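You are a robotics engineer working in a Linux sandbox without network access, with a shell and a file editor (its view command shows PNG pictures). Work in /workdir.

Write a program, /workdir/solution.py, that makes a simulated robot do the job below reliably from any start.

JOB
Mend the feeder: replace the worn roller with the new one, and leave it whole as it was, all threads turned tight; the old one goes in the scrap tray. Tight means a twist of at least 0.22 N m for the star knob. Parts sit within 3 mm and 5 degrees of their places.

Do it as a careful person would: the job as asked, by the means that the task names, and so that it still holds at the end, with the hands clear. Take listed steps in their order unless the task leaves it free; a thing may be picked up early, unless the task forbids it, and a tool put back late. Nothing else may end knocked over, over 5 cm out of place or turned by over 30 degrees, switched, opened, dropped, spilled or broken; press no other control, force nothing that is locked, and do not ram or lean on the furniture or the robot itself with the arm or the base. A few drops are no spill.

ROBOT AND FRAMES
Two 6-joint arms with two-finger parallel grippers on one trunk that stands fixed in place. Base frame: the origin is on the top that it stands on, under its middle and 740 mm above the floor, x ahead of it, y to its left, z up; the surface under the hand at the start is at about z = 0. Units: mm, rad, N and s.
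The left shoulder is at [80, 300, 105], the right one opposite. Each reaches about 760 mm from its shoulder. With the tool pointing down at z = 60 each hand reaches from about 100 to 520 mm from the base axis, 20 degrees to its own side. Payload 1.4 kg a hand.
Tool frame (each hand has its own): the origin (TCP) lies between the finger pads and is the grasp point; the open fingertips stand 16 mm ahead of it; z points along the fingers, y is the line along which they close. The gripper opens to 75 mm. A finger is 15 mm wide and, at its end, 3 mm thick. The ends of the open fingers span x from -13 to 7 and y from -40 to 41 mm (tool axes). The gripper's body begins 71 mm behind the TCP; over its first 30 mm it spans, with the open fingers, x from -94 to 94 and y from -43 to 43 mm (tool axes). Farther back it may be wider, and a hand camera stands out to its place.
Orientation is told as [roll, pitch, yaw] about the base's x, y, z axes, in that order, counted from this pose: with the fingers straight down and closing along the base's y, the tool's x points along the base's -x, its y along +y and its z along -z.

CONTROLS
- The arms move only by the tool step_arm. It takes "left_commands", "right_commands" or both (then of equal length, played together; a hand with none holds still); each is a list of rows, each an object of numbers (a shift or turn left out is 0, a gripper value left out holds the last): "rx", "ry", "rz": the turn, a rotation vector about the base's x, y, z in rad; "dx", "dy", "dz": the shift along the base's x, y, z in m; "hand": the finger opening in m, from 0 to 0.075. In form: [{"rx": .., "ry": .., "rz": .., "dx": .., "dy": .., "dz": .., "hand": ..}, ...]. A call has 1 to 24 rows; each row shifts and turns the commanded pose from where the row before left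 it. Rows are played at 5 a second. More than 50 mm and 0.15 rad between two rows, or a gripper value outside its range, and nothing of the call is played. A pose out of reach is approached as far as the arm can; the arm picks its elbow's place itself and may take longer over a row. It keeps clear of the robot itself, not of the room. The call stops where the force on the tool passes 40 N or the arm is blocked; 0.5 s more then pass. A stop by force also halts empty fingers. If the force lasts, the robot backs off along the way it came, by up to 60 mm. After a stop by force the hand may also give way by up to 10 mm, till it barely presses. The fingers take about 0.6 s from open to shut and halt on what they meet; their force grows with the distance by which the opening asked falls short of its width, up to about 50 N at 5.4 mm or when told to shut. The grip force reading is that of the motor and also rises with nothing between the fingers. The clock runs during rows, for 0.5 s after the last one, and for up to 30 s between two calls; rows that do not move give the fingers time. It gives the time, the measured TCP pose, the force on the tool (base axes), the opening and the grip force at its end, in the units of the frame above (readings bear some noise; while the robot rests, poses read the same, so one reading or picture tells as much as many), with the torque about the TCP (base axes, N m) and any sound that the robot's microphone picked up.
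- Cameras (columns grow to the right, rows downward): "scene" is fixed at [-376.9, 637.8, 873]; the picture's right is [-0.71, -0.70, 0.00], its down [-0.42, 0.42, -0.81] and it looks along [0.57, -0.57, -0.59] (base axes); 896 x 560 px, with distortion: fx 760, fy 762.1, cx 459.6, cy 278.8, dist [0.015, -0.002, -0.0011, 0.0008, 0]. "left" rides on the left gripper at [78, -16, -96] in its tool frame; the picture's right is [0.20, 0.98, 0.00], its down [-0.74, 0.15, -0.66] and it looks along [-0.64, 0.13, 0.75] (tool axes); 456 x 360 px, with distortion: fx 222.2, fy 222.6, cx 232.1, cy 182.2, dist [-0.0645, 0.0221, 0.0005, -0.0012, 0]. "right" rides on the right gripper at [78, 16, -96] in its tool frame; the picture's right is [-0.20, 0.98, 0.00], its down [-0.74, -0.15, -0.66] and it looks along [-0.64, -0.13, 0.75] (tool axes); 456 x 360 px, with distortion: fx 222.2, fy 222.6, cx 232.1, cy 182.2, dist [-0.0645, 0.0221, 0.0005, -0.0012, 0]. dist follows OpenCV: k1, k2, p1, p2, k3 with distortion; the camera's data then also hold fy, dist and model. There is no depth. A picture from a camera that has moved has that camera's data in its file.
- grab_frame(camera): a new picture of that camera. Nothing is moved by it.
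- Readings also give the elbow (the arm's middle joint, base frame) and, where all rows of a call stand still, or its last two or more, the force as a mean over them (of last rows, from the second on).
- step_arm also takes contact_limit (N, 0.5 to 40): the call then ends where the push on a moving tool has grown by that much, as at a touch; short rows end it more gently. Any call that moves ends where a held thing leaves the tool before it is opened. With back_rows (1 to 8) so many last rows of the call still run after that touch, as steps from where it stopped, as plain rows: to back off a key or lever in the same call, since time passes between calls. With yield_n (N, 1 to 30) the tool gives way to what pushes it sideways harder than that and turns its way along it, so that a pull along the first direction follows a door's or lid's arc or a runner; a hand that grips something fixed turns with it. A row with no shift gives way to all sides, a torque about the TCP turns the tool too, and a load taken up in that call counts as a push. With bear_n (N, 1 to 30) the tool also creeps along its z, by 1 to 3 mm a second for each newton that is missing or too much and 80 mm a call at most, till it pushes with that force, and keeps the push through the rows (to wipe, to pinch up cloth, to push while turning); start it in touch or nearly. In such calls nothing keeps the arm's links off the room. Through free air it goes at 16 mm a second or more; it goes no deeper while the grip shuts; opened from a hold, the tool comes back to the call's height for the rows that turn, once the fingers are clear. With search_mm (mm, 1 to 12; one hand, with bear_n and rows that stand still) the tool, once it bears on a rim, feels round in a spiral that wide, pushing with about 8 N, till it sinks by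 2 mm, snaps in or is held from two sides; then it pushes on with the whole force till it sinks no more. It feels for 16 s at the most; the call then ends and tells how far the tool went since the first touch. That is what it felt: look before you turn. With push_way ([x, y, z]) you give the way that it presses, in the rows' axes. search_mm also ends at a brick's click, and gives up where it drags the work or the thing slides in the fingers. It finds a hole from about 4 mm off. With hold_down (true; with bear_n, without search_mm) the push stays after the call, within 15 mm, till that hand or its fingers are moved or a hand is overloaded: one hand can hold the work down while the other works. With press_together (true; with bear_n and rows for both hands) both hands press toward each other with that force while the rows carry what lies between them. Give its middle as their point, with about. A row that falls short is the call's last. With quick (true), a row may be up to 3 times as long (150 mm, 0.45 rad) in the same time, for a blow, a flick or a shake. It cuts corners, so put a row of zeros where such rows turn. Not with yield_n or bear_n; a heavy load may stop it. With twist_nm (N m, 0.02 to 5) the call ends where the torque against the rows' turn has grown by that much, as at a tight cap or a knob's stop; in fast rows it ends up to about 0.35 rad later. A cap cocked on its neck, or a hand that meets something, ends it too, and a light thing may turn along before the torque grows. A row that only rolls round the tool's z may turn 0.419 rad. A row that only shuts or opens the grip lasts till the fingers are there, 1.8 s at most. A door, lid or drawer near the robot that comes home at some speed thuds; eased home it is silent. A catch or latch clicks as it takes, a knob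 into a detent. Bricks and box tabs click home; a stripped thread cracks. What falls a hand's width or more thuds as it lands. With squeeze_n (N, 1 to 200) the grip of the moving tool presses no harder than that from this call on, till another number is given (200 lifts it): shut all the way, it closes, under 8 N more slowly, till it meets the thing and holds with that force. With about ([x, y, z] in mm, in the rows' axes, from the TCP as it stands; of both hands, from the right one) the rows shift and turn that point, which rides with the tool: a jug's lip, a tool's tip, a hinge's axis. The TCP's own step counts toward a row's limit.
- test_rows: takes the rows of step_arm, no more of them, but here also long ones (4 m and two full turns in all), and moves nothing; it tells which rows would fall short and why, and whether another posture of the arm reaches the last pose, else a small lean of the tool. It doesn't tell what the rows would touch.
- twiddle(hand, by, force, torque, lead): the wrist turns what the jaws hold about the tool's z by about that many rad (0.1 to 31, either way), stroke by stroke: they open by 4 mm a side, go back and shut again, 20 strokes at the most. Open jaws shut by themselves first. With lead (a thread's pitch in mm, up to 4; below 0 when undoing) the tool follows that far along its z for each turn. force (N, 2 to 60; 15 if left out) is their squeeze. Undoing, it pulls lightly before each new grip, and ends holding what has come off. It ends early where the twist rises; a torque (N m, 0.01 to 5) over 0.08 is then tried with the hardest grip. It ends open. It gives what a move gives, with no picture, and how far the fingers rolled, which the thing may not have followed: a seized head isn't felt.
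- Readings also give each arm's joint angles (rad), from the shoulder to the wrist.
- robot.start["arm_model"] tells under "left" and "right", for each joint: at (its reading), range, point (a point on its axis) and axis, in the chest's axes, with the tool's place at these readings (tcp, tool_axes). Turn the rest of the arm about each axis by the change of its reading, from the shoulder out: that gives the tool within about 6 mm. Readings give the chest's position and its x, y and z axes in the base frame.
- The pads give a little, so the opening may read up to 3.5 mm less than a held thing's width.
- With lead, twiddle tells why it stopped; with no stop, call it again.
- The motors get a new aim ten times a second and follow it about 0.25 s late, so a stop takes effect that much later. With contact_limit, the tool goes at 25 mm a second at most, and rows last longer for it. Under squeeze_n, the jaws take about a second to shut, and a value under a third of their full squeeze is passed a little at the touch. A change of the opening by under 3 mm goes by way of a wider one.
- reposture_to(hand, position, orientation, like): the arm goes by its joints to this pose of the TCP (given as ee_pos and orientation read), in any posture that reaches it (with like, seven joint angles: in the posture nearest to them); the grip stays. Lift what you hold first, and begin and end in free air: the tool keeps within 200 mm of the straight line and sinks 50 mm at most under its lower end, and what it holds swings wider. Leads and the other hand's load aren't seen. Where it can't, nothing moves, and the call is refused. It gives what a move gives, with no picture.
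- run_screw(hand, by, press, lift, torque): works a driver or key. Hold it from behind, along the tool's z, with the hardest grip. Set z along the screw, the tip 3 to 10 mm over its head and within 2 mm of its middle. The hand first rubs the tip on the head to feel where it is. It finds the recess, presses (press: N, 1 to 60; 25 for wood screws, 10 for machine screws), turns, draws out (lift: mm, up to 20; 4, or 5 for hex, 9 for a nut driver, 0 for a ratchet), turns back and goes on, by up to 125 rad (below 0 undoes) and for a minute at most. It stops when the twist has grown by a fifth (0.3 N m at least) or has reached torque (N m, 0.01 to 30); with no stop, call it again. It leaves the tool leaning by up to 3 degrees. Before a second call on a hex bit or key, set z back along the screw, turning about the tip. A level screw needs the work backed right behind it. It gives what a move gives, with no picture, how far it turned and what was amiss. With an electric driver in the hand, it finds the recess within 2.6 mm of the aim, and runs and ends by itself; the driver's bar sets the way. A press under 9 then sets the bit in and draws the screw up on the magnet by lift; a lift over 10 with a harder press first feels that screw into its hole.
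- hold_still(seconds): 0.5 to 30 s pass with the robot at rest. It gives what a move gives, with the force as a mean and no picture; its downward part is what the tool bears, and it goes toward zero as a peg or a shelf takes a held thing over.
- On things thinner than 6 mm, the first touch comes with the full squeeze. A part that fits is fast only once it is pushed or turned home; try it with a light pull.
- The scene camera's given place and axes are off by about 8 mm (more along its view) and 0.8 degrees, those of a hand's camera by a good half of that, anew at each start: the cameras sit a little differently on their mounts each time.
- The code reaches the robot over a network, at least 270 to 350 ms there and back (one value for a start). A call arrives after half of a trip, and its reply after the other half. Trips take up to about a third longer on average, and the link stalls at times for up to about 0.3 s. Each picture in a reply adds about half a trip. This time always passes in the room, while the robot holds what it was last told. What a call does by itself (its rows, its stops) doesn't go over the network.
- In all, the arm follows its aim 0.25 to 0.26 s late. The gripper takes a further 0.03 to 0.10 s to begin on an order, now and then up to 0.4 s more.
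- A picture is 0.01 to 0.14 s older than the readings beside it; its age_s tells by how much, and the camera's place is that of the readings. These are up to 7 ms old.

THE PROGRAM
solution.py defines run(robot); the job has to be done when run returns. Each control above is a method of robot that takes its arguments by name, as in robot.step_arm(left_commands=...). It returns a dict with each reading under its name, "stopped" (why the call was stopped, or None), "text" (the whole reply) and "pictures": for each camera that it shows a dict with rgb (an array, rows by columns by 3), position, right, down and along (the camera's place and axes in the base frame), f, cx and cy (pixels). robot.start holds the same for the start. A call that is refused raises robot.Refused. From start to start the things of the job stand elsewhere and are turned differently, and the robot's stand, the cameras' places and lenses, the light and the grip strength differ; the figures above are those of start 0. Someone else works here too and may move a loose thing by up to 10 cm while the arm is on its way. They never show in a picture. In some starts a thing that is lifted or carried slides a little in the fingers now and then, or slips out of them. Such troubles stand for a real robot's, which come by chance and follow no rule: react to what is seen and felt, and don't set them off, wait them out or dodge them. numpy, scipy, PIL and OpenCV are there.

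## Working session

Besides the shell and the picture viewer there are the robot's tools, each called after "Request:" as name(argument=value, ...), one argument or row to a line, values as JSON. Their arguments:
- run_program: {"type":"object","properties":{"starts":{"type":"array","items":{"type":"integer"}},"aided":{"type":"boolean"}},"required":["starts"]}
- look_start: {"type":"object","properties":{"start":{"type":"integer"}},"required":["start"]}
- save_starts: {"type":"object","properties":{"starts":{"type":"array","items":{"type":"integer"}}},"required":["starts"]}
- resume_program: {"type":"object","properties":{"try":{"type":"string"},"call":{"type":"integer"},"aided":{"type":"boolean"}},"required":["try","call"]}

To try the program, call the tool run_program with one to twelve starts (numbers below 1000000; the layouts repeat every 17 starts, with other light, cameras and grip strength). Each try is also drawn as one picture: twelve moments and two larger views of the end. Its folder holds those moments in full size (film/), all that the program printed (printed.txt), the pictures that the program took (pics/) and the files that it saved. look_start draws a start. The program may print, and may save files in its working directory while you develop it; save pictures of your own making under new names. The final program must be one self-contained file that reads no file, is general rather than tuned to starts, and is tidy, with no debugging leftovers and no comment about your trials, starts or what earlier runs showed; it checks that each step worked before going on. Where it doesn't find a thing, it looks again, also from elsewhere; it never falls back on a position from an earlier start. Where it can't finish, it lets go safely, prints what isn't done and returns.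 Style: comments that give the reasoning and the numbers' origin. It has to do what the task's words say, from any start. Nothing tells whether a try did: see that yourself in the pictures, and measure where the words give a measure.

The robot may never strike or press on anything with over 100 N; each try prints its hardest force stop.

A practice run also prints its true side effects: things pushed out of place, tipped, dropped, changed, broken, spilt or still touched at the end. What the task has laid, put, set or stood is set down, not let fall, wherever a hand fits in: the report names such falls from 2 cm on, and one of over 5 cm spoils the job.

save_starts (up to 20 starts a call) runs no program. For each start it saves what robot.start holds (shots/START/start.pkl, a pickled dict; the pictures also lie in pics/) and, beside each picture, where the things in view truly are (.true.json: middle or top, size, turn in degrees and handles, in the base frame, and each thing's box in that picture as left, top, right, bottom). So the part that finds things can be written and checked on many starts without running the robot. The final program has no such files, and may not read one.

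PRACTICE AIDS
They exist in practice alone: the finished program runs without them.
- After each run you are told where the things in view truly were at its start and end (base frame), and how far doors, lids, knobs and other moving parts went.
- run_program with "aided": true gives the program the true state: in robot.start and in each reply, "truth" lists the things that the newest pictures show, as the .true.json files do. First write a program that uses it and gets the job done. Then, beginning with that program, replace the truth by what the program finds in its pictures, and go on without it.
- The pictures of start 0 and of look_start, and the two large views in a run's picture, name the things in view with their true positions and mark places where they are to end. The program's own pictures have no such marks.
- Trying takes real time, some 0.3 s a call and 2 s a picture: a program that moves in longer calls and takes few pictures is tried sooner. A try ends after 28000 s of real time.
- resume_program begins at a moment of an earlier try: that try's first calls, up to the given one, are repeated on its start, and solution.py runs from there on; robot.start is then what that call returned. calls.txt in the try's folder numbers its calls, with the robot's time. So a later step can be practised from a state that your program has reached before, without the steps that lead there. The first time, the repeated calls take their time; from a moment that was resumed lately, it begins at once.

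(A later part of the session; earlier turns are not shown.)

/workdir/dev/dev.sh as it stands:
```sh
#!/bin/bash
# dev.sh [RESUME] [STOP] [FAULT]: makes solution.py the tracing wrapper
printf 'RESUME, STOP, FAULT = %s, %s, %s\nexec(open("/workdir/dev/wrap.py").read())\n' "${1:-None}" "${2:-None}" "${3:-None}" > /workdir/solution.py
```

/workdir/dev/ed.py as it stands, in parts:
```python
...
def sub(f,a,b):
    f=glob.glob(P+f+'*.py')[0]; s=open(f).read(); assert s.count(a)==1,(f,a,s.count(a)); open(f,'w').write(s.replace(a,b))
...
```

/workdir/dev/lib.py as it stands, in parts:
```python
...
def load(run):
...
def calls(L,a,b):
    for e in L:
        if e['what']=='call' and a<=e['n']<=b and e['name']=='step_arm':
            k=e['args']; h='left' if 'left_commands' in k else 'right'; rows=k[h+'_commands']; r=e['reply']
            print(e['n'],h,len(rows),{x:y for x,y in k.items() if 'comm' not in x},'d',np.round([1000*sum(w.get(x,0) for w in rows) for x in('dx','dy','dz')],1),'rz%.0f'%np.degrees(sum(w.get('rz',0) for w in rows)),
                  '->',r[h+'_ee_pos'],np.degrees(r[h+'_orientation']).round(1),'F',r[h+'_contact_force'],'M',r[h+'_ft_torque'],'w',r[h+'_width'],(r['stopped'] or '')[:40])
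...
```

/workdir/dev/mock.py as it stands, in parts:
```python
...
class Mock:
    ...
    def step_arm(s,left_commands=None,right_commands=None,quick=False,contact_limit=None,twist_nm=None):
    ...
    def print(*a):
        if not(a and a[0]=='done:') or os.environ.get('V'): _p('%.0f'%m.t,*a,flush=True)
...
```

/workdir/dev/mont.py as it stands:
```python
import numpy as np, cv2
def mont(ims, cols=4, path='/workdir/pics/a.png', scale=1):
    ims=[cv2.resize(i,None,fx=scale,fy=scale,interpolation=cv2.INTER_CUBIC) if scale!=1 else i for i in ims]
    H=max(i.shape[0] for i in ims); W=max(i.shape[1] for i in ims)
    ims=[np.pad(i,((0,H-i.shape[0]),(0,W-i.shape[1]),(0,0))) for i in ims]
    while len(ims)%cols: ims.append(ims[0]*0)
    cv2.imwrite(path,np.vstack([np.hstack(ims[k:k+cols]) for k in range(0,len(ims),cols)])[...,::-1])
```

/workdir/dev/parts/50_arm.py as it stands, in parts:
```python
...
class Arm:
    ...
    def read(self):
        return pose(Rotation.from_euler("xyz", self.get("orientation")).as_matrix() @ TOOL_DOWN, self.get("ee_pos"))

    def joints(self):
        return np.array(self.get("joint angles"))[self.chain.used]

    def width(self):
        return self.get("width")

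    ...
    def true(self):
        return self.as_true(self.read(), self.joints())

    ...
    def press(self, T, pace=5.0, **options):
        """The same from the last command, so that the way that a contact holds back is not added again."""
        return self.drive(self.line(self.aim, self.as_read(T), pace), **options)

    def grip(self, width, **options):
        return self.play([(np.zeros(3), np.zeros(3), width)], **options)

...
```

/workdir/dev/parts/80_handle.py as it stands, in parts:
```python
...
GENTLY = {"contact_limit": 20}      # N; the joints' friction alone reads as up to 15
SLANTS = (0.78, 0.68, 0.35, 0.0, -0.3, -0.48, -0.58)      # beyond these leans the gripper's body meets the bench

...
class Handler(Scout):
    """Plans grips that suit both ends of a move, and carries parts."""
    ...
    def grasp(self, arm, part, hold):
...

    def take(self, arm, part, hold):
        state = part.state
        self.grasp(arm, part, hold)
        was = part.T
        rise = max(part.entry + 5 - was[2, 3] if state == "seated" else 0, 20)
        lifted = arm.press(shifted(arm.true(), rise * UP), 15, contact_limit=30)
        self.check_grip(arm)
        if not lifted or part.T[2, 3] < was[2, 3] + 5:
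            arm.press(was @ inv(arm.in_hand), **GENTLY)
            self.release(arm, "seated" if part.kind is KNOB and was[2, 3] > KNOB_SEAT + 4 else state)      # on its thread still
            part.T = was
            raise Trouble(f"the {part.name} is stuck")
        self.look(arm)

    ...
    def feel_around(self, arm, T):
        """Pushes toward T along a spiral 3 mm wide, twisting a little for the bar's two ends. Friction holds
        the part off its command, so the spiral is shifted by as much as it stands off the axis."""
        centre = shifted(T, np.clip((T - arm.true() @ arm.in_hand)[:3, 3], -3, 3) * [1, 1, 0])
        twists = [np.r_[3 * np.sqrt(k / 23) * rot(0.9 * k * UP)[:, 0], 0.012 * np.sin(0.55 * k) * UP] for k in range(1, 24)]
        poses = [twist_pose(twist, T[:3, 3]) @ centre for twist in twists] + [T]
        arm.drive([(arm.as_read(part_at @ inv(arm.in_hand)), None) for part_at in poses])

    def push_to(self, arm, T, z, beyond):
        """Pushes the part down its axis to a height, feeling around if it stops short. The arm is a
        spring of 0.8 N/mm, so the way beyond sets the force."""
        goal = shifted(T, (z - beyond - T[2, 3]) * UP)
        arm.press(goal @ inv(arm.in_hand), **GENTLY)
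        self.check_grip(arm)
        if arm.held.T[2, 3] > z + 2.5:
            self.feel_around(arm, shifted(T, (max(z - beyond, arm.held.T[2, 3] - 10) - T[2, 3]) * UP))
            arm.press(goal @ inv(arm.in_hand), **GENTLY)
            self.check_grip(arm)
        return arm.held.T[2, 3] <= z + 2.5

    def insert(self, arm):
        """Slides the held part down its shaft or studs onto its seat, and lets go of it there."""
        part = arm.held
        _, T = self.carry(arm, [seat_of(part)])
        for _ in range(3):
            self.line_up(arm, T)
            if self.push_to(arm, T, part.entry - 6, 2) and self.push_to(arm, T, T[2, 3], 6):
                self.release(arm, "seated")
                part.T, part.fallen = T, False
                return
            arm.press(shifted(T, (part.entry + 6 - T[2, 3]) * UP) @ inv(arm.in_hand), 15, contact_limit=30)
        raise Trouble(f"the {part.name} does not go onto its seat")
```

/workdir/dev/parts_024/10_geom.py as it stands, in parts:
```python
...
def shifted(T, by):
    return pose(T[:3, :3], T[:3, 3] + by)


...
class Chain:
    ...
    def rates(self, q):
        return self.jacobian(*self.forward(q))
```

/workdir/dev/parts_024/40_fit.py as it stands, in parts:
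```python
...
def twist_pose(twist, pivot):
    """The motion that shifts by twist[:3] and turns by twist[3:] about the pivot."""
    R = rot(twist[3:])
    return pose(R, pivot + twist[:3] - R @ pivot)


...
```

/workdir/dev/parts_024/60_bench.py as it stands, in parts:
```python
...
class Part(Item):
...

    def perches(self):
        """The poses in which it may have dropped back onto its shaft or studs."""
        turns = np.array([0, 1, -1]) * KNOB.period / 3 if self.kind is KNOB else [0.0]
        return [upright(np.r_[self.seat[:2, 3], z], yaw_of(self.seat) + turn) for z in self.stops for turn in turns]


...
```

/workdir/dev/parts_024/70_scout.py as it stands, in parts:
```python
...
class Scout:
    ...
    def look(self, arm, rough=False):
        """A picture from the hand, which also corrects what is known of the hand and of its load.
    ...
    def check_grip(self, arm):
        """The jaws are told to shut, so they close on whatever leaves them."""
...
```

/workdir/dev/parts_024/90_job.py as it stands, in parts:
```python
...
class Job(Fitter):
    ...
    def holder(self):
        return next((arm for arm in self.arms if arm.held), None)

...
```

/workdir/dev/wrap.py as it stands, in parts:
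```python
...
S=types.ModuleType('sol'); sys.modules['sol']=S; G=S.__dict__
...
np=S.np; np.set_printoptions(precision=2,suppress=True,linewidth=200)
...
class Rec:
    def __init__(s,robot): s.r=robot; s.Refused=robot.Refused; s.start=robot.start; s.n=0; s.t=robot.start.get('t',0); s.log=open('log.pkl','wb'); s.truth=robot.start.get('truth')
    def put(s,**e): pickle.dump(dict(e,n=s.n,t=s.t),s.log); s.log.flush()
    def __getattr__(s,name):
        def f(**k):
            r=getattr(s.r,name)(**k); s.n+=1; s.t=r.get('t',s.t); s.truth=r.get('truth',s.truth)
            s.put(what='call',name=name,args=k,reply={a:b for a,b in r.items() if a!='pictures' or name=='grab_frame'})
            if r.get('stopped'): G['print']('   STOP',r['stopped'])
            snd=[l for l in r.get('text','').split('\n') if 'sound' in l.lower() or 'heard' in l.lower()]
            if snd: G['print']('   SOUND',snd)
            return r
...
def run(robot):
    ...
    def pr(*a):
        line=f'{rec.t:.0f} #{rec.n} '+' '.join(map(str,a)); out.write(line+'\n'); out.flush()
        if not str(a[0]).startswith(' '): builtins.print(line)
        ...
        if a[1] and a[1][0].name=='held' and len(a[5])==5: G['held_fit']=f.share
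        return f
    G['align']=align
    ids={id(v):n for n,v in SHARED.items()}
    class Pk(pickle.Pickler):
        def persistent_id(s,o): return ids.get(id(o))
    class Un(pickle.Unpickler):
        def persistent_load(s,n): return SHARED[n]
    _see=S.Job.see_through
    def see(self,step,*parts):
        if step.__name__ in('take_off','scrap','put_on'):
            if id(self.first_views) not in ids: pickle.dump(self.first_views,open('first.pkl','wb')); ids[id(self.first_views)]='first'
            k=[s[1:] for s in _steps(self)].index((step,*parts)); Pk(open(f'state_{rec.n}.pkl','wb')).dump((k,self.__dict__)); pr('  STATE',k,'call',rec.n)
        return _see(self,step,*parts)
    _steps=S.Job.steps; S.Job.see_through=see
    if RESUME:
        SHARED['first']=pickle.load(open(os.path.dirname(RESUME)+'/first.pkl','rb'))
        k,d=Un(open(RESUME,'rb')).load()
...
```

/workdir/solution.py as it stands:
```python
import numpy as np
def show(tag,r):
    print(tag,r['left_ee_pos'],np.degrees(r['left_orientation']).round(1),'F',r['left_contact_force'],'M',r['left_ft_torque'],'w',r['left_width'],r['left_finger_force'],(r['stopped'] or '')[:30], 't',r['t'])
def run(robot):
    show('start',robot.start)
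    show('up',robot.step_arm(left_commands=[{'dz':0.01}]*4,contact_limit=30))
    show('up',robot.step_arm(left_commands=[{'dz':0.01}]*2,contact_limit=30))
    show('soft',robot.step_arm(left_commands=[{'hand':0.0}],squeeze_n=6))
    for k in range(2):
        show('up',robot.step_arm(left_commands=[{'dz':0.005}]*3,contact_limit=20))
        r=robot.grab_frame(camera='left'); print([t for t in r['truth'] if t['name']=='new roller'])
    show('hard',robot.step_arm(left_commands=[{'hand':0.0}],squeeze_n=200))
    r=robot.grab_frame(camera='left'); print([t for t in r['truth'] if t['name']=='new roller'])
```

```bash
cd /workdir/dev; cat ed.py; cat spy.py; cp -r parts parts_026; python3 - <<'E'
exec(open('/workdir/dev/ed.py').read())
sub('60','''    def perches(self):''','''    def deep_on_shaft(self):
        return (self.kind in (ROLLER, WORN) and self.T[2, 3] < self.entry - 10
                and np.linalg.norm((self.T - self.seat)[:2, 3]) < 6)

    def perches(self):''')
sub('80','''    def take(self, arm, part, hold):
        state = part.state
        self.grasp(arm, part, hold)
        was = part.T
        rise = max(part.entry + 5 - was[2, 3] if state == "seated" else 0, 20)
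        lifted = arm.press(shifted(arm.true(), rise * UP), 15, contact_limit=30)
        self.check_grip(arm)
        if not lifted or part.T[2, 3] < was[2, 3] + 5:''','''    def ease(self, arm, z):
        """Moves a roller along its shaft to a height, in a slack grip. The wrist gives under a load, which
        can cock a roller till it locks; held so lightly, it rights itself."""
        try:
            arm.grip(0, squeeze_n=SLACK_GRIP)
            arm.press(shifted(arm.true(), (z - arm.held.T[2, 3]) * UP), **GENTLY)
        finally:
            arm.grip(0, squeeze_n=FULL_GRIP)
        self.look(arm)

    def lift(self, arm, z):
        """Draws the held part straight up to a height; False if it holds on."""
        part = arm.held
        top = shifted(arm.true(), (z - part.T[2, 3]) * UP)
        lifted = arm.press(top, 15, contact_limit=30)
        self.check_grip(arm)
        if not lifted and part.deep_on_shaft():
            self.ease(arm, part.entry)
            lifted = arm.press(top, 15, contact_limit=30)
            self.check_grip(arm)
        return lifted

    def take(self, arm, part, hold):
        state = part.state
        self.grasp(arm, part, hold)
        was = part.T
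        lifted = self.lift(arm, max(part.entry + 5 if state == "seated" else 0, was[2, 3] + 20))
        if not lifted or part.T[2, 3] < was[2, 3] + 5:''')
sub('80','''        goal = shifted(T, (z - beyond - T[2, 3]) * UP)
        arm.press(goal @ inv(arm.in_hand), **GENTLY)
        self.check_grip(arm)
        if arm.held.T[2, 3] > z + 2.5:
            self.feel_around(arm, shifted(T, (max(z - beyond, arm.held.T[2, 3] - 10) - T[2, 3]) * UP))
            arm.press(goal @ inv(arm.in_hand), **GENTLY)
            self.check_grip(arm)
        return arm.held.T[2, 3] <= z + 2.5''','''        part, goal = arm.held, shifted(T, (z - beyond - T[2, 3]) * UP)
        arm.press(goal @ inv(arm.in_hand), **GENTLY)
        self.check_grip(arm)
        if part.T[2, 3] > z + 2.5 and not part.deep_on_shaft():
            self.feel_around(arm, shifted(T, (max(z - beyond, part.T[2, 3] - 10) - T[2, 3]) * UP))
            arm.press(goal @ inv(arm.in_hand), **GENTLY)
            self.check_grip(arm)
        for _ in range(2):
            if part.T[2, 3] > z + 2.5 and part.deep_on_shaft():
                self.ease(arm, z - beyond)
        return part.T[2, 3] <= z + 2.5''')
sub('80','''            arm.press(shifted(T, (part.entry + 6 - T[2, 3]) * UP) @ inv(arm.in_hand), 15, contact_limit=30)
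        raise''','''            self.lift(arm, part.entry + 8)
        raise''')
sub('80','''SLANTS = (''','''SLACK_GRIP, FULL_GRIP = 6, 200      # N; the first still carries a roller, the second lifts the limit
SLANTS = (''')
E
grep -n "squeeze\|def step_arm" mock.py | head; ls /workdir/runs/026_start31/*.pkl; ./dev.sh '"/workdir/runs/026_start31/state_143.pkl"' 6
```

```text
P='/workdir/dev/parts/'
import glob
def sub(f,a,b):
    f=glob.glob(P+f+'*.py')[0]; s=open(f).read(); assert s.count(a)==1,(f,a,s.count(a)); open(f,'w').write(s.replace(a,b))
def between(f,a,z,b):
    "replaces from a up to (not including) z"
    f=glob.glob(P+f+'*.py')[0]; s=open(f).read(); assert s.count(a)==1,(f,a,s.count(a)); i=s.index(a); j=s.index(z,i+1) if z else len(s); open(f,'w').write(s[:i]+b+s[j:])
# development only: traces the job's steps
import functools
def _brief(x):
    if isinstance(x,Arm): return x.side
    if isinstance(x,Item): return x.name
    if isinstance(x,np.ndarray) and x.shape==(4,4): return f'<{x[:3,3].round(1).tolist()} y{np.degrees(yaw_of(x)):.0f} t{np.degrees(min(tilt_of(x),np.pi-tilt_of(x))):.0f}>'
    if isinstance(x,Winder): return f'W({x.arm.side},{x.lean},{np.degrees(x.half):.0f})'
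    if isinstance(x,(tuple,)): return '('+','.join(_brief(y) for y in x)+')'
    if isinstance(x,(float,np.floating)): return f'{x:.2f}'
    if isinstance(x,(int,bool,str,np.bool_)) or x is None: return str(x)
    if isinstance(x,np.ndarray) and x.size<7: return str(x.round(1))
    return '_'
def _trace(cls,name,extra=None):
    f=getattr(cls,name)
    @functools.wraps(f)
    def g(self,*a,**k):
        t=time.process_time(); r=f(self,*a,**k)
        print('  ',name,*[_brief(x) for x in a],'->',_brief(r),extra(self,r,*a) if extra else '','%.1fs'%(time.process_time()-t) if time.process_time()-t>1.5 else '')
        return r
    setattr(cls,name,g)
for c,ns in ((Scout,'calibrate search locate inspect track'),(Handler,'plan plan_awkward drag take put insert push_to line_up feel_around carry'),(Fitter,'winder sight_knob start_thread'),(Winder,'pulls_off wring')):
    for n in ns.split(): _trace(c,n)
199:    def step_arm(s,left_commands=None,right_commands=None,quick=False,contact_limit=None,twist_nm=None):
/workdir/runs/026_start31/first.pkl
/workdir/runs/026_start31/log.pkl
/workdir/runs/026_start31/state_110.pkl
/workdir/runs/026_start31/state_125.pkl
/workdir/runs/026_start31/state_143.pkl
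/workdir/runs/026_start31/state_17.pkl
/workdir/runs/026_start31/state_196.pkl
/workdir/runs/026_start31/state_220.pkl
/workdir/runs/026_start31/state_243.pkl
/workdir/runs/026_start31/state_284.pkl
/workdir/runs/026_start31/state_48.pkl
/workdir/runs/026_start31/state_92.pkl
```

```bash
cd /workdir/dev; sed -i 's/def step_arm(s,left_commands=None,right_commands=None,quick=False,contact_limit=None,twist_nm=None):/def step_arm(s,left_commands=None,right_commands=None,quick=False,contact_limit=None,twist_nm=None,squeeze_n=None):/' mock.py; sed -i "s/insert push_to line_up/insert ease push_to line_up/" spy.py; cat ../solution.py
```

```text
RESUME, STOP, FAULT = "/workdir/runs/026_start31/state_143.pkl", 6, None
exec(open("/workdir/dev/wrap.py").read())
```

Request:
resume_program(
  try="026_start31",
  call=143,
  aided=true,
)

```text
start 31: the program ran to its end; ended at 425 s after 21 calls; force stops 0; side effects: none; picture: runs/029_start31/film.png
truly, at the start (base frame, mm): rubber roller middle [370.0, 110.0, 43.0], turned -90.0 degrees; brass collar middle [370.0, 110.0, 73.0], turned -90.0 degrees; new roller middle [273.0, 200.0, 21.0], turned -72.0 degrees; brass collar middle [370.0, 50.0, 73.0], turned -90.0 degrees; rubber roller middle [370.0, -10.0, 43.0], turned -90.0 degrees; brass collar middle [370.0, -10.0, 73.0], turned -90.0 degrees; bridge bar middle [370.0, 50.0, 90.0], turned -90.0 degrees; star knob middle [370.0, 165.0, 110.0], turned -90.0 degrees; star knob middle [370.0, -65.0, 110.0], turned -90.0 degrees; worn roller middle [370.0, 50.0, 43.0], turned -90.0 degrees; scrap tray top [416.0, -234.0, 4.0], turned -66.0 degrees; scrap tray middle [416.0, -234.0, 18.0], turned -66.0 degrees; leaflet middle [667.0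, 106.0, 133.0], turned -88.0 degrees; edge band roll middle [700.0, -450.0, 11.0], turned -65.0 degrees
truly, at the end (base frame, mm): rubber roller middle [370.0, 110.0, 43.0], turned -90.0 degrees; brass collar middle [370.0, 110.0, 73.0], turned -90.0 degrees; new roller middle [370.0, 50.0, 43.0], turned 74.0 degrees; brass collar middle [313.0, 271.0, 9.0], turned -106.0 degrees; rubber roller middle [370.0, -10.0, 43.0], turned -90.0 degrees; brass collar middle [370.0, -10.0, 73.0], turned -90.0 degrees; bridge bar middle [235.0, 20.0, 7.0], turned -90.0 degrees; star knob middle [373.0, 254.0, 13.0], turned 29.0 degrees; worn roller middle [419.0, -234.0, 25.0], turned -136.0 degrees; scrap tray top [416.0, -234.0, 4.0], turned -66.0 degrees; scrap tray middle [416.0, -234.0, 18.0], turned -66.0 degrees
417 #19 done: put on the new roller
425 #21 END real 57 cpu 5
```

```bash
cd /workdir; cat runs/029_start31/trace.txt | cut -c1-200
```

```text
377 #0   STATE 5 call 0
377 #0    plan new roller _ _ None -> (left,<[0.0, 0.0, 37.0] y-75 t0>)  
389 #3      look left fixed 0.90/178 moved [ 0.3 -0.7  0.7] [-0.1 -0.1  0. ]
389 #3    track new roller _ -> True  
392 #5      look left fixed 0.87/118 moved [-0.4 -0.9  0.1] [ 0.   0.  -0.2]
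397 #9      look left fixed 0.88/135 moved [ 0.6  0.5 -0.3] [-0.   0.   0.2] held 0.91 [ 0.23  0.44  0.25  0.02  0.33 -0.03]
397 #9    take left new roller <[0.0, 0.0, 37.0] y-75 t0> -> None  
404 #10    carry left _ -> (_,<[372.9, 50.2, 22.0] y150 t0>)  
404 #11      look left fixed 0.84/199 moved [ 0.1  0.9 -0.4] [ 0.1 -0.1  0.2] held 0.93 [ 0.06  0.53  0.42  0.04  0.19 -0.03]
408 #15      look left fixed 0.84/222 moved [-0.3 -0.3  0.1] [ 0.  0. -0.] held 0.93 [0.09 0.52 0.41 0.03 0.25 0.01]
408 #15    line_up left <[372.9, 50.2, 22.0] y150 t0> -> None  
410 #16    push_to left <[372.9, 50.2, 22.0] y150 t0> 89.00 2 -> True  
414 #17    push_to left <[372.9, 50.2, 22.0] y150 t0> 22.00 6 -> True  
417 #19    insert left -> None  
417 #19 done: put on the new roller
425 #21 END real 57 cpu 5
```

```bash
cd /workdir/dev; python3 - <<'E'
s=open('wrap.py').read()
s=s.replace('''        def f(**k):
            r=getattr(s.r,name)(**k); s.n+=1;''','''        def f(**k):
            if name=='step_arm' and s.fault: 
                r=s.fault(k)
                if r: return r
            r=getattr(s.r,name)(**k); s.n+=1;''')
s=s.replace("s.truth=robot.start.get('truth')\n","s.truth=robot.start.get('truth'); s.fault=None\n")
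s=s.replace('''            k=[s[1:] for s in _steps(self)].index((step,*parts)); Pk''','''            k=[s[1:] for s in _steps(self)].index((step,*parts)); NOW.update(job=self,k=k); Pk''')
s=s.replace('''    _see=S.Job.see_through
''','''    _see=S.Job.see_through; NOW={}
    if FAULT:
        rng=np.random.default_rng(int(abs(robot.start['left_ee_pos'][0]*1000+robot.start['right_ee_pos'][1]*77))+FAULT.get('seed',0))
        todo=FAULT.get('at') or {int(k):(rng.uniform(12,60) if rng.random()<FAULT.get('low',0.6) else rng.uniform(60,220)) for k in rng.choice(FAULT.get('of',range(10)),FAULT.get('drops',0),replace=False)}
        pr('  FAULTS',todo)
        def fault(k):
            job=NOW.get('job'); arm=job and job.holder()
            if not arm or NOW['k'] not in todo or arm.side+'_commands' not in k: return None
            rows=k[arm.side+'_commands']
            for j,row in enumerate(rows):
                todo[NOW['k']]-=1000*np.linalg.norm([row['dx'],row['dy'],row['dz']])
                if todo[NOW['k']]<0:
                    del todo[NOW['k']]; w=arm.width(); rec.fault=None
                    r=rec.step_arm(**{**k,arm.side+'_commands':rows[:j+1]})
                    rec.step_arm(**{arm.side+'_commands':[{'hand':min(w+14,75)/1000}]})
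                    pr('INJECTED drop of',arm.held.name,'at',r[arm.side+'_ee_pos'])
                    rec.step_arm(**{arm.side+'_commands':[{}]*2})
                    r=rec.step_arm(**{arm.side+'_commands':[{'hand':0.0}]}); rec.fault=fault
                    return dict(r,stopped='the held thing left the tool')
        rec.fault=fault
        if FAULT.get('jam'):
            _push=S.Handler.push_to; left=[1]
            def push(self,arm,T,z,beyond):
                if arm.held.kind is S.ROLLER and z<30 and left:
                    left.pop(); turn=(arm.chain.rates(arm.joints())@np.array([0,0,0,-1,-1,0])*FAULT['jam'])[3:]
                    T=S.twist_pose(np.r_[0,0,0,turn],T[:3,3]+40*S.UP)@T; pr('INJECTED tilt',np.degrees(turn))
                return _push(self,arm,T,z,beyond)
            S.Handler.push_to=push
''')
open('wrap.py','w').write(s)
E
./dev.sh '"/workdir/runs/026_start31/state_143.pkl"' 6 '{"jam":0.04}'; cat ../solution.py
```

```text
RESUME, STOP, FAULT = "/workdir/runs/026_start31/state_143.pkl", 6, {"jam":0.04}
exec(open("/workdir/dev/wrap.py").read())
```

Request:
resume_program(
  try="026_start31",
  call=143,
  aided=true,
)

```text
start 31: the program ran to its end; ended at 432 s after 25 calls; force stops 0; side effects: none; picture: runs/030_start31/film.png
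truly, at the start (base frame, mm): rubber roller middle [370.0, 110.0, 43.0], turned -90.0 degrees; brass collar middle [370.0, 110.0, 73.0], turned -90.0 degrees; new roller middle [273.0, 200.0, 21.0], turned -72.0 degrees; brass collar middle [370.0, 50.0, 73.0], turned -90.0 degrees; rubber roller middle [370.0, -10.0, 43.0], turned -90.0 degrees; brass collar middle [370.0, -10.0, 73.0], turned -90.0 degrees; bridge bar middle [370.0, 50.0, 90.0], turned -90.0 degrees; star knob middle [370.0, 165.0, 110.0], turned -90.0 degrees; star knob middle [370.0, -65.0, 110.0], turned -90.0 degrees; worn roller middle [370.0, 50.0, 43.0], turned -90.0 degrees; scrap tray top [416.0, -234.0, 4.0], turned -66.0 degrees; scrap tray middle [416.0, -234.0, 18.0], turned -66.0 degrees; leaflet middle [667.0, 106.0, 133.0], turned -88.0 degrees; edge band roll middle [700.0, -450.0, 11.0], turned -65.0 degrees
truly, at the end (base frame, mm): rubber roller middle [370.0, 110.0, 43.0], turned -90.0 degrees; brass collar middle [370.0, 110.0, 73.0], turned -90.0 degrees; new roller middle [370.0, 50.0, 43.0], turned 80.0 degrees; brass collar middle [313.0, 271.0, 9.0], turned -106.0 degrees; rubber roller middle [370.0, -10.0, 43.0], turned -90.0 degrees; brass collar middle [370.0, -10.0, 73.0], turned -90.0 degrees; bridge bar middle [235.0, 20.0, 7.0], turned -90.0 degrees; star knob middle [373.0, 254.0, 13.0], turned 29.0 degrees; worn roller middle [419.0, -234.0, 25.0], turned -136.0 degrees; scrap tray top [416.0, -234.0, 4.0], turned -66.0 degrees; scrap tray middle [416.0, -234.0, 18.0], turned -66.0 degrees
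410 #16 INJECTED tilt [-3.17 -0.64 -0.17]
424 #23 done: put on the new roller
432 #25 END real 76 cpu 7
```

```bash
cd /workdir; tail -22 runs/030_start31/trace.txt | cut -c1-200
```

```text
377 #0   FAULTS {}
377 #0   STATE 5 call 0
377 #0    plan new roller _ _ None -> (left,<[0.0, 0.0, 37.0] y-75 t0>)  1.6s
389 #3      look left fixed 0.92/178 moved [-0.3  0.1 -0.3] [-0.   0.   0.1]
389 #3    track new roller _ -> True  
392 #5      look left fixed 0.89/123 moved [ 0.3 -0.7  0.7] [-0.  -0.1 -0. ]
399 #10      look left fixed 0.91/149 moved [ 0.2 -0.7  0.1] [ 0.  -0.  -0.1] held 0.91 [ 0.13  0.47 -0.47  0.03  0.41 -0.02]
399 #10    take left new roller <[0.0, 0.0, 37.0] y-75 t0> -> None  
405 #11    carry left _ -> (_,<[372.9, 50.2, 22.0] y150 t0>)  
405 #12      look left fixed 0.80/187 moved [-0.   0.5 -0.3] [ 0.1 -0.   0.1] held 0.94 [-0.01  0.5  -0.33  0.06  0.33 -0.04]
408 #15      look left fixed 0.82/212 moved [-0.2  0.5 -0.5] [0.1 0.1 0.1] held 0.94 [-0.02  0.52 -0.31  0.05  0.4  -0.01]
408 #15    line_up left <[372.9, 50.2, 22.0] y150 t0> -> None  
410 #16    push_to left <[372.9, 50.2, 22.0] y150 t0> 89.00 2 -> True  
410 #16 INJECTED tilt [-3.17 -0.64 -0.17]
414 #17    STOP stopped in row 15 (left hand): the force on the tool changed by as much as was asked; the commanded pose now lies on the row's line, as far along as the tool got
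420 #21      look left fixed 0.87/340 moved [0.1 1.  1.1] [-0.2 -0.1  0.2] held 0.45 [ 0.97 -0.43 -2.57 -0.05 -4.92 -0.1 ]
420 #21    ease left 16.00 -> None  1.6s
420 #21    push_to left <[373.4, 48.0, 22.1] y150 t3> 22.00 6 -> True  1.6s
424 #23    insert left -> None  2.9s
424 #23 done: put on the new roller
432 #25 END real 76 cpu 7
```

```bash
cd /workdir/dev; ./dev.sh None None '{"drops":3}'; cat ../solution.py
```

```text
RESUME, STOP, FAULT = None, None, {"drops":3}
exec(open("/workdir/dev/wrap.py").read())
```

Request:
run_program(
  starts=[2,4,13,16],
  aided=true,
)

```text
start 2: the program ran to its end; ended at 768 s after 323 calls; force stops 0; side effects: none; picture: runs/031_start2/film.png
truly, at the start (base frame, mm): rubber roller middle [370.0, 360.0, 43.0], turned -90.0 degrees; brass collar middle [370.0, 360.0, 73.0], turned -90.0 degrees; new roller middle [324.0, 503.0, 21.0], turned 179.0 degrees; brass collar middle [370.0, 300.0, 73.0], turned -90.0 degrees; rubber roller middle [370.0, 240.0, 43.0], turned -90.0 degrees; brass collar middle [370.0, 240.0, 73.0], turned -90.0 degrees; bridge bar middle [370.0, 300.0, 90.0], turned -90.0 degrees; star knob middle [370.0, 415.0, 110.0], turned -90.0 degrees; star knob middle [370.0, 185.0, 110.0], turned -90.0 degrees; worn roller middle [370.0, 300.0, 43.0], turned -90.0 degrees; scrap tray top [226.0, 122.0, 4.0], turned -62.0 degrees; scrap tray middle [226.0, 122.0, 18.0], turned -62.0 degrees; leaflet middle [668.0, 259.0, 133.0], turned -86.0 degrees; edge band roll middle [700.0, -200.0, 11.0], turned -65.0 degrees
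truly, at the end (base frame, mm): rubber roller middle [370.0, 360.0, 43.0], turned -90.0 degrees; brass collar middle [370.0, 360.0, 73.0], turned -90.0 degrees; new roller middle [370.0, 300.0, 43.0], turned 47.0 degrees; brass collar middle [370.0, 300.0, 73.0], turned -105.0 degrees; rubber roller middle [370.0, 240.0, 43.0], turned -90.0 degrees; brass collar middle [370.0, 240.0, 73.0], turned -90.0 degrees; bridge bar middle [370.0, 301.0, 90.0], turned -90.0 degrees; star knob middle [370.0, 415.0, 110.0], turned -42.0 degrees; star knob middle [370.0, 185.0, 110.0], turned -22.0 degrees; worn roller middle [225.0, 123.0, 25.0], turned -59.0 degrees; scrap tray top [226.0, 123.0, 4.0], turned -62.0 degrees; scrap tray middle [226.0, 123.0, 18.0], turned -62.0 degrees
128 #43 INJECTED drop of left knob at [272.1, 455.1, 31.7]
131 #45 the left hand met something on its way down
144 #54 done: take off the left knob
253 #87 done: take off the right knob
286 #106 done: take off the bar
313 #122 done: take off the collar
346 #141 done: put the worn roller in the scrap tray
386 #164 done: put on the new roller
416 #181 done: put on the collar
448 #199 done: put on the bar
465 #209 INJECTED drop of right knob at [375.3, 103.6, 65.0]
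468 #211 the right knob slipped out of the fingers
609 #264 done: put on the right knob
628 #274 INJECTED drop of left knob at [225.5, 486.6, 81.0]
630 #276 the left knob slipped out of the fingers
763 #322 done: put on the left knob
768 #323 END real 978 cpu 53

start 4: the program ran to its end; ended at 1036 s after 440 calls; force stops 0; side effects: none; picture: runs/031_start4/film.png
truly, at the start (base frame, mm): rubber roller middle [320.0, 310.0, 43.0], turned -90.0 degrees; brass collar middle [320.0, 310.0, 73.0], turned -90.0 degrees; new roller middle [202.0, 508.0, 21.0], turned -88.0 degrees; brass collar middle [320.0, 250.0, 73.0], turned -90.0 degrees; rubber roller middle [320.0, 190.0, 43.0], turned -90.0 degrees; brass collar middle [320.0, 190.0, 73.0], turned -90.0 degrees; bridge bar middle [320.0, 250.0, 90.0], turned -90.0 degrees; star knob middle [320.0, 365.0, 110.0], turned -90.0 degrees; star knob middle [320.0, 135.0, 110.0], turned -90.0 degrees; worn roller middle [320.0, 250.0, 43.0], turned -90.0 degrees; scrap tray top [166.0, 39.0, 4.0], turned -91.0 degrees; leaflet middle [539.0, 230.0, 133.0], turned -104.0 degrees; edge band roll middle [650.0, -250.0, 11.0], turned -65.0 degrees; scrap tray middle [166.0, 39.0, 18.0], turned -91.0 degrees
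truly, at the end (base frame, mm): rubber roller middle [320.0, 310.0, 43.0], turned -90.0 degrees; brass collar middle [320.0, 310.0, 73.0], turned -90.0 degrees; new roller middle [320.0, 250.0, 43.0], turned 128.0 degrees; brass collar middle [320.0, 250.0, 73.0], turned -104.0 degrees; rubber roller middle [320.0, 190.0, 43.0], turned -90.0 degrees; brass collar middle [320.0, 190.0, 73.0], turned -90.0 degrees; bridge bar middle [319.0, 251.0, 90.0], turned -90.0 degrees; star knob middle [320.0, 365.0, 110.0], turned -48.0 degrees; star knob middle [320.0, 135.0, 110.0], turned -36.0 degrees; worn roller middle [167.0, 40.0, 25.0], turned -90.0 degrees; scrap tray top [166.0, 39.0, 4.0], turned -91.0 degrees; leaflet middle [539.0, 230.0, 133.0], turned -104.0 degrees
378 #148 done: take off the left knob
489 #180 done: take off the right knob
520 #197 done: take off the bar
539 #208 INJECTED drop of collar at [280.3, 192.3, 116.1]
542 #210 the collar slipped out of the fingers
586 #237 done: take off the collar
601 #246 INJECTED drop of worn roller at [320.6, 249.9, 105.0]
604 #248 the worn roller slipped out of the fingers
647 #274 done: put the worn roller in the scrap tray
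685 #295 done: put on the new roller
714 #315 done: put on the collar
733 #325 INJECTED drop of bar at [123.0, 558.6, 75.7]
736 #327 the bar slipped out of the fingers
783 #354 done: put on the bar
911 #399 done: put on the right knob
1032 #439 done: put on the left knob
1036 #440 END real 1267 cpu 76

start 13: the program ran to its end; ended at 692 s after 437 calls; force stops 0; side effects: none; picture: runs/031_start13/film.png
truly, at the start (base frame, mm): rubber roller middle [370.0, 210.0, 43.0], turned -90.0 degrees; brass collar middle [370.0, 210.0, 73.0], turned -90.0 degrees; new roller middle [215.0, 49.0, 21.0], turned 145.0 degrees; brass collar middle [370.0, 150.0, 73.0], turned -90.0 degrees; rubber roller middle [370.0, 90.0, 43.0], turned -90.0 degrees; brass collar middle [370.0, 90.0, 73.0], turned -90.0 degrees; bridge bar middle [370.0, 150.0, 90.0], turned -90.0 degrees; star knob middle [370.0, 265.0, 110.0], turned -90.0 degrees; star knob middle [370.0, 35.0, 110.0], turned -90.0 degrees; worn roller middle [370.0, 150.0, 43.0], turned -90.0 degrees; scrap tray top [223.0, -136.0, 4.0], turned -71.0 degrees; leaflet middle [594.0, 168.0, 133.0], turned -86.0 degrees; scrap tray middle [223.0, -136.0, 18.0], turned -71.0 degrees; edge band roll middle [700.0, -350.0, 11.0], turned -65.0 degrees
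truly, at the end (base frame, mm): rubber roller middle [370.0, 210.0, 43.0], turned -90.0 degrees; brass collar middle [370.0, 210.0, 73.0], turned -90.0 degrees; new roller middle [370.0, 150.0, 43.0], turned 115.0 degrees; brass collar middle [370.0, 150.0, 73.0], turned -47.0 degrees; rubber roller middle [370.0, 90.0, 43.0], turned -90.0 degrees; brass collar middle [370.0, 90.0, 73.0], turned -90.0 degrees; bridge bar middle [371.0, 150.0, 90.0], turned -90.0 degrees; star knob middle [372.0, 344.0, 13.0], turned 45.0 degrees; star knob middle [-46.0, 112.0, 15.0], turned 71.0 degrees; worn roller middle [223.0, -140.0, 25.0], turned -14.0 degrees; scrap tray top [223.0, -136.0, 4.0], turned -71.0 degrees; scrap tray middle [223.0, -136.0, 18.0], turned -71.0 degrees
142 #51 done: take off the left knob
254 #81 done: take off the right knob
284 #100 done: take off the bar
303 #111 INJECTED drop of collar at [373.1, 152.3, 127.9]
306 #113 the collar slipped out of the fingers
344 #138 done: take off the collar
360 #145 the worn roller slipped out of the fingers
410 #171 done: put the worn roller in the scrap tray
444 #193 done: put on the new roller
473 #212 done: put on the collar
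508 #234 done: put on the bar
528 #244 INJECTED drop of right knob at [361.8, 42.1, 144.4]
531 #246 the right knob slipped out of the fingers
553 #257 the left hand was stopped on its way
573 #293 the left hand was stopped on its way
593 #329 the left hand was stopped on its way
614 #365 the left hand was stopped on its way
635 #401 the left hand was stopped on its way
635 #401 giving up, as the left hand was stopped on its way; not done: put on the right knob, put on the left knob
645 #407 the left hand was stopped on its way
654 #413 the left hand was stopped on its way
663 #419 the left hand was stopped on its way
673 #425 the left hand was stopped on its way
683 #431 the left hand was stopped on its way
692 #437 the left hand was stopped on its way
692 #437 the hands are not clear: the left hand was stopped on its way
692 #437 END real 961 cpu 86

start 16: the program ran to its end; ended at 1001 s after 436 calls; force stops 0; side effects: none; picture: runs/031_start16/film.png
truly, at the start (base frame, mm): rubber roller middle [370.0, 260.0, 43.0], turned -90.0 degrees; brass collar middle [370.0, 260.0, 73.0], turned -90.0 degrees; brass collar middle [370.0, 200.0, 73.0], turned -90.0 degrees; rubber roller middle [370.0, 140.0, 43.0], turned -90.0 degrees; brass collar middle [370.0, 140.0, 73.0], turned -90.0 degrees; bridge bar middle [370.0, 200.0, 90.0], turned -90.0 degrees; star knob middle [370.0, 315.0, 110.0], turned -90.0 degrees; star knob middle [370.0, 85.0, 110.0], turned -90.0 degrees; worn roller middle [370.0, 200.0, 43.0], turned -90.0 degrees; scrap tray top [264.0, -119.0, 4.0], turned -123.0 degrees; scrap tray middle [264.0, -119.0, 18.0], turned -123.0 degrees; leaflet middle [594.0, 131.0, 133.0], turned -92.0 degrees; edge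 band roll middle [700.0, -300.0, 11.0], turned -65.0 degrees
truly, at the end (base frame, mm): rubber roller middle [370.0, 260.0, 43.0], turned -90.0 degrees; brass collar middle [370.0, 260.0, 73.0], turned -90.0 degrees; new roller middle [370.0, 200.0, 43.0], turned 180.0 degrees; brass collar middle [370.0, 200.0, 73.0], turned -90.0 degrees; rubber roller middle [370.0, 140.0, 43.0], turned -90.0 degrees; brass collar middle [370.0, 140.0, 73.0], turned -90.0 degrees; bridge bar middle [369.0, 201.0, 90.0], turned -90.0 degrees; star knob middle [370.0, 315.0, 110.0], turned -119.0 degrees; star knob middle [370.0, 85.0, 110.0], turned 82.0 degrees; worn roller middle [266.0, -118.0, 25.0], turned 52.0 degrees; scrap tray top [264.0, -119.0, 4.0], turned -123.0 degrees; scrap tray middle [264.0, -119.0, 18.0], turned -123.0 degrees
141 #48 done: take off the left knob
239 #74 INJECTED drop of right knob at [341.9, 65.4, 139.6]
241 #76 the right knob slipped out of the fingers
403 #171 done: take off the right knob
431 #189 done: take off the bar
458 #207 done: take off the collar
483 #219 INJECTED drop of worn roller at [371.4, 94.0, 159.0]
486 #221 the worn roller slipped out of the fingers
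604 #280 done: put the worn roller in the scrap tray
639 #298 done: put on the new roller
666 #315 done: put on the collar
694 #333 done: put on the bar
815 #372 done: put on the right knob
835 #382 INJECTED drop of left knob at [364.8, 407.1, 76.9]
838 #384 the left knob slipped out of the fingers
868 #398 the left knob was not where it had been
996 #435 done: put on the left knob
1001 #436 END real 1259 cpu 91
```

```bash
cd /workdir; grep -n "#24[3-9] \|#25[0-9] \|#26[0-9] " runs/031_start13/trace.txt | cut -c1-220; grep "#14[0-9] \|#15[0-9] " runs/031_start13/trace.txt | cut -c1-200; cd dev; python3 - <<'E'
exec(open('lib.py').read())
L=load('031_start13')
calls(L,240,275)
for e in L:
    if e['what']=='call' and e['n'] in (253,254,255,257): print(e['n'],e['reply']['text'][-420:]);print()
E
```

```text
159:528 #244    SOUND ['heard: thud']
160:528 #244 INJECTED drop of right knob at [361.8, 42.1, 144.4]
161:531 #246 the right knob slipped out of the fingers
162:536 #250      look left fixed 0.94/503 moved [ 0.1  1.  -0.7] [ 0.1 -0.2  0.2]
163:536 #250    locate right knob _ 0.10 -> False  1.9s
164:536 #251    locate right knob _ 0.10 -> True  2.8s
165:553 #257 the left hand was stopped on its way
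166:553 #257    winder right knob -> W(left,0.17,90)  
348 #140      look left fixed 0.95/427 moved [ 0.  -1.   0.3] [-0.1 -0.1 -0.1]
352 #142      look left fixed 0.87/404 moved [-0.6  0.9  0.2] [0.  0.1 0. ]
360 #145 the worn roller slipped out of the fingers
367 #149      look left fixed 0.93/466 moved [-0.5 -1.   0. ] [-0.1  0.2 -0.2]
367 #149    locate worn roller _ 0.10 -> True  
370 #151      look left fixed 0.95/448 moved [-0.1  0.2  0.4] [ 0.1 -0.1 -0.1]
375 #153      look left fixed 0.96/411 moved [ 0.3  0.2 -0. ] [-0.   0.1  0.2]
375 #153    locate worn roller _ 0.28 -> True  
375 #153    inspect worn roller -> True  1.9s
375 #153    search worn roller -> None  2.6s
375 #153    plan worn roller _ _ None -> (left,<[0.0, 0.0, 37.0] y-75 t0>)  
379 #155      look left fixed 0.95/346 moved [-0.2  0.   0.3] [-0.  -0.   0.1]
385 #157      look left fixed 0.87/406 moved [-0.4  1.  -0.3] [-0.   0.   0.1]
240 left 1 {} d [0. 0. 0.] rz0 -> [259.3, 105.7, 23.7] [  -1.1   -8.1 -104.7] F [-2.0, 2.3, 0.4] M [-0.01, -0.04, 0.03] w 31.9 
241 left 2 {'contact_limit': 30} d [ 2.4 -1.3 24.8] rz-0 -> [260.9, 105.1, 44.4] [  -1.    -8.3 -104.7] F [-0.1, 0.3, -2.7] M [-0.01, 0.0, 0.0] w 31.9 
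243 left 14 {} d [101.4 -60.6  93.4] rz84 -> [361.8, 42.1, 144.4] [  1.3  -9.  -21.4] F [-5.9, 4.3, -4.9] M [-0.06, 0.01, -0.08] w 31.9 
244 left 1 {} d [0 0 0] rz0 -> [361.8, 42.2, 144.5] [  1.4  -9.  -21.4] F [-0.7, 0.7, -0.3] M [-0.03, 0.03, -0.01] w 45.9 
245 left 2 {} d [0 0 0] rz0 -> [361.9, 42.2, 144.5] [  1.4  -9.  -21.4] F [-0.7, 1.5, -0.5] M [-0.04, 0.01, -0.07] w 45.9 
246 left 1 {} d [0 0 0] rz0 -> [362.6, 42.9, 144.6] [  1.5  -9.1 -21.2] F [-1.1, 1.2, 0.0] M [-0.01, 0.0, -0.03] w 0.0 
247 left 1 {} d [-0.  0. -0.] rz0 -> [362.6, 42.4, 143.5] [  1.5  -9.1 -21.2] F [1.7, -0.6, 1.8] M [0.02, 0.01, -0.03] w 0.0 
248 left 1 {} d [0. 0. 0.] rz0 -> [362.8, 42.6, 143.4] [  1.5  -9.1 -21.1] F [0.5, -1.8, 1.6] M [0.01, 0.03, -0.01] w 47.7 
249 left 6 {} d [-35.3  30.1  32.9] rz-19 -> [330.7, 74.0, 173.7] [  1.5  -5.8 -39. ] F [4.8, -3.5, 2.8] M [0.05, 0.0, 0.02] w 74.7 
252 left 22 {} d [-401.9  -33.7  -39.4] rz-32 -> [-5.1, -16.2, 144.7] [  0.8  -1.6 -65.7] F [1.9, -3.8, 1.9] M [-0.04, 0.32, -0.05] w 74.7 
253 left 1 {} d [9.3 4.5 0.6] rz-0 -> [-0.6, -11.6, 145.9] [  0.7  -1.7 -65.6] F [-1.8, -5.8, 2.3] M [0.06, -0.04, 0.03] w 74.7 
254 left 12 {} d [-73.2  50.7  -9.3] rz-6 -> [-2.7, -22.7, 148.3] [  0.4  -2.2 -65.7] F [1.3, 4.8, -2.8] M [-0.05, -0.04, -0.01] w 74.7 
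255 left 1 {} d [5.7 8.8 0.6] rz-0 -> [-0.8, -19.0, 144.1] [  0.8  -1.6 -65.5] F [-1.5, -3.3, 1.9] M [-0.01, -0.02, 0.04] w 74.7 
256 left 12 {} d [-73.   58.1  -7.9] rz-6 -> [-1.6, -23.5, 148.0] [  0.7  -1.9 -65.8] F [0.0, 4.9, -3.1] M [-0.06, -0.01, -0.01] w 74.7 
257 left 1 {} d [-10.   -0.9  -0.7] rz0 -> [-1.7, -23.3, 148.0] [  0.8  -1.8 -65.8] F [0.0, 5.6, -1.4] M [-0.17, 0.09, 0.0] w 74.7 
253 ht_orientation: [-0.002, 0.002, -1.0]
right_contact_force: [-1.0, 0.6, 0.4]
right_ft_torque: [-0.02, 0.02, 0.0]
right_width: 75.0
right_finger_force: 0.1
right_joint angles: [-1.002, -0.03, 0.0, 1.655, 1.518, 1.573, -0.002]
right_elbow: [66.9, -310.0, 369.0]
left joints allow a turn about the tool's z of: [0.0, -0.175]
chest position: [-0.2, -0.1, 105.2]
chest axes: [[1.0, 0.0, 0.0], [0.0, 1.0, 0.0], [0.0, 0.0, 1.0]]

254 _orientation: [-0.002, 0.002, -1.0]
right_contact_force: [-0.1, 0.1, -0.4]
right_ft_torque: [0.01, -0.01, -0.01]
right_width: 75.0
right_finger_force: 0.1
right_joint angles: [-1.002, -0.03, 0.0, 1.655, 1.518, 1.573, -0.002]
right_elbow: [66.9, -310.0, 369.0]
left joints allow a turn about the tool's z of: [0.349, 0.0]
chest position: [-0.2, -0.1, 105.2]
chest axes: [[1.0, 0.0, 0.0], [0.0, 1.0, 0.0], [0.0, 0.0, 1.0]]

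255 rientation: [-0.002, 0.002, -1.0]
right_contact_force: [-0.4, 0.4, 0.4]
right_ft_torque: [-0.01, -0.01, 0.05]
right_width: 75.0
right_finger_force: 0.0
right_joint angles: [-1.002, -0.03, 0.0, 1.655, 1.518, 1.573, -0.002]
right_elbow: [66.9, -310.0, 369.0]
left joints allow a turn about the tool's z of: [0.175, -0.175]
chest position: [-0.2, -0.1, 105.2]
chest axes: [[1.0, 0.0, 0.0], [0.0, 1.0, 0.0], [0.0, 0.0, 1.0]]

257 right_orientation: [-0.002, 0.002, -1.0]
right_contact_force: [-0.5, 0.6, -0.6]
right_ft_torque: [0.0, 0.0, 0.0]
right_width: 75.0
right_finger_force: 0.2
right_joint angles: [-1.002, -0.03, 0.0, 1.655, 1.518, 1.573, -0.002]
right_elbow: [66.9, -310.0, 369.0]
left joints allow a turn about the tool's z of: [0.349, 0.0]
chest position: [-0.2, -0.1, 105.2]
chest axes: [[1.0, 0.0, 0.0], [0.0, 1.0, 0.0], [0.0, 0.0, 1.0]]
```

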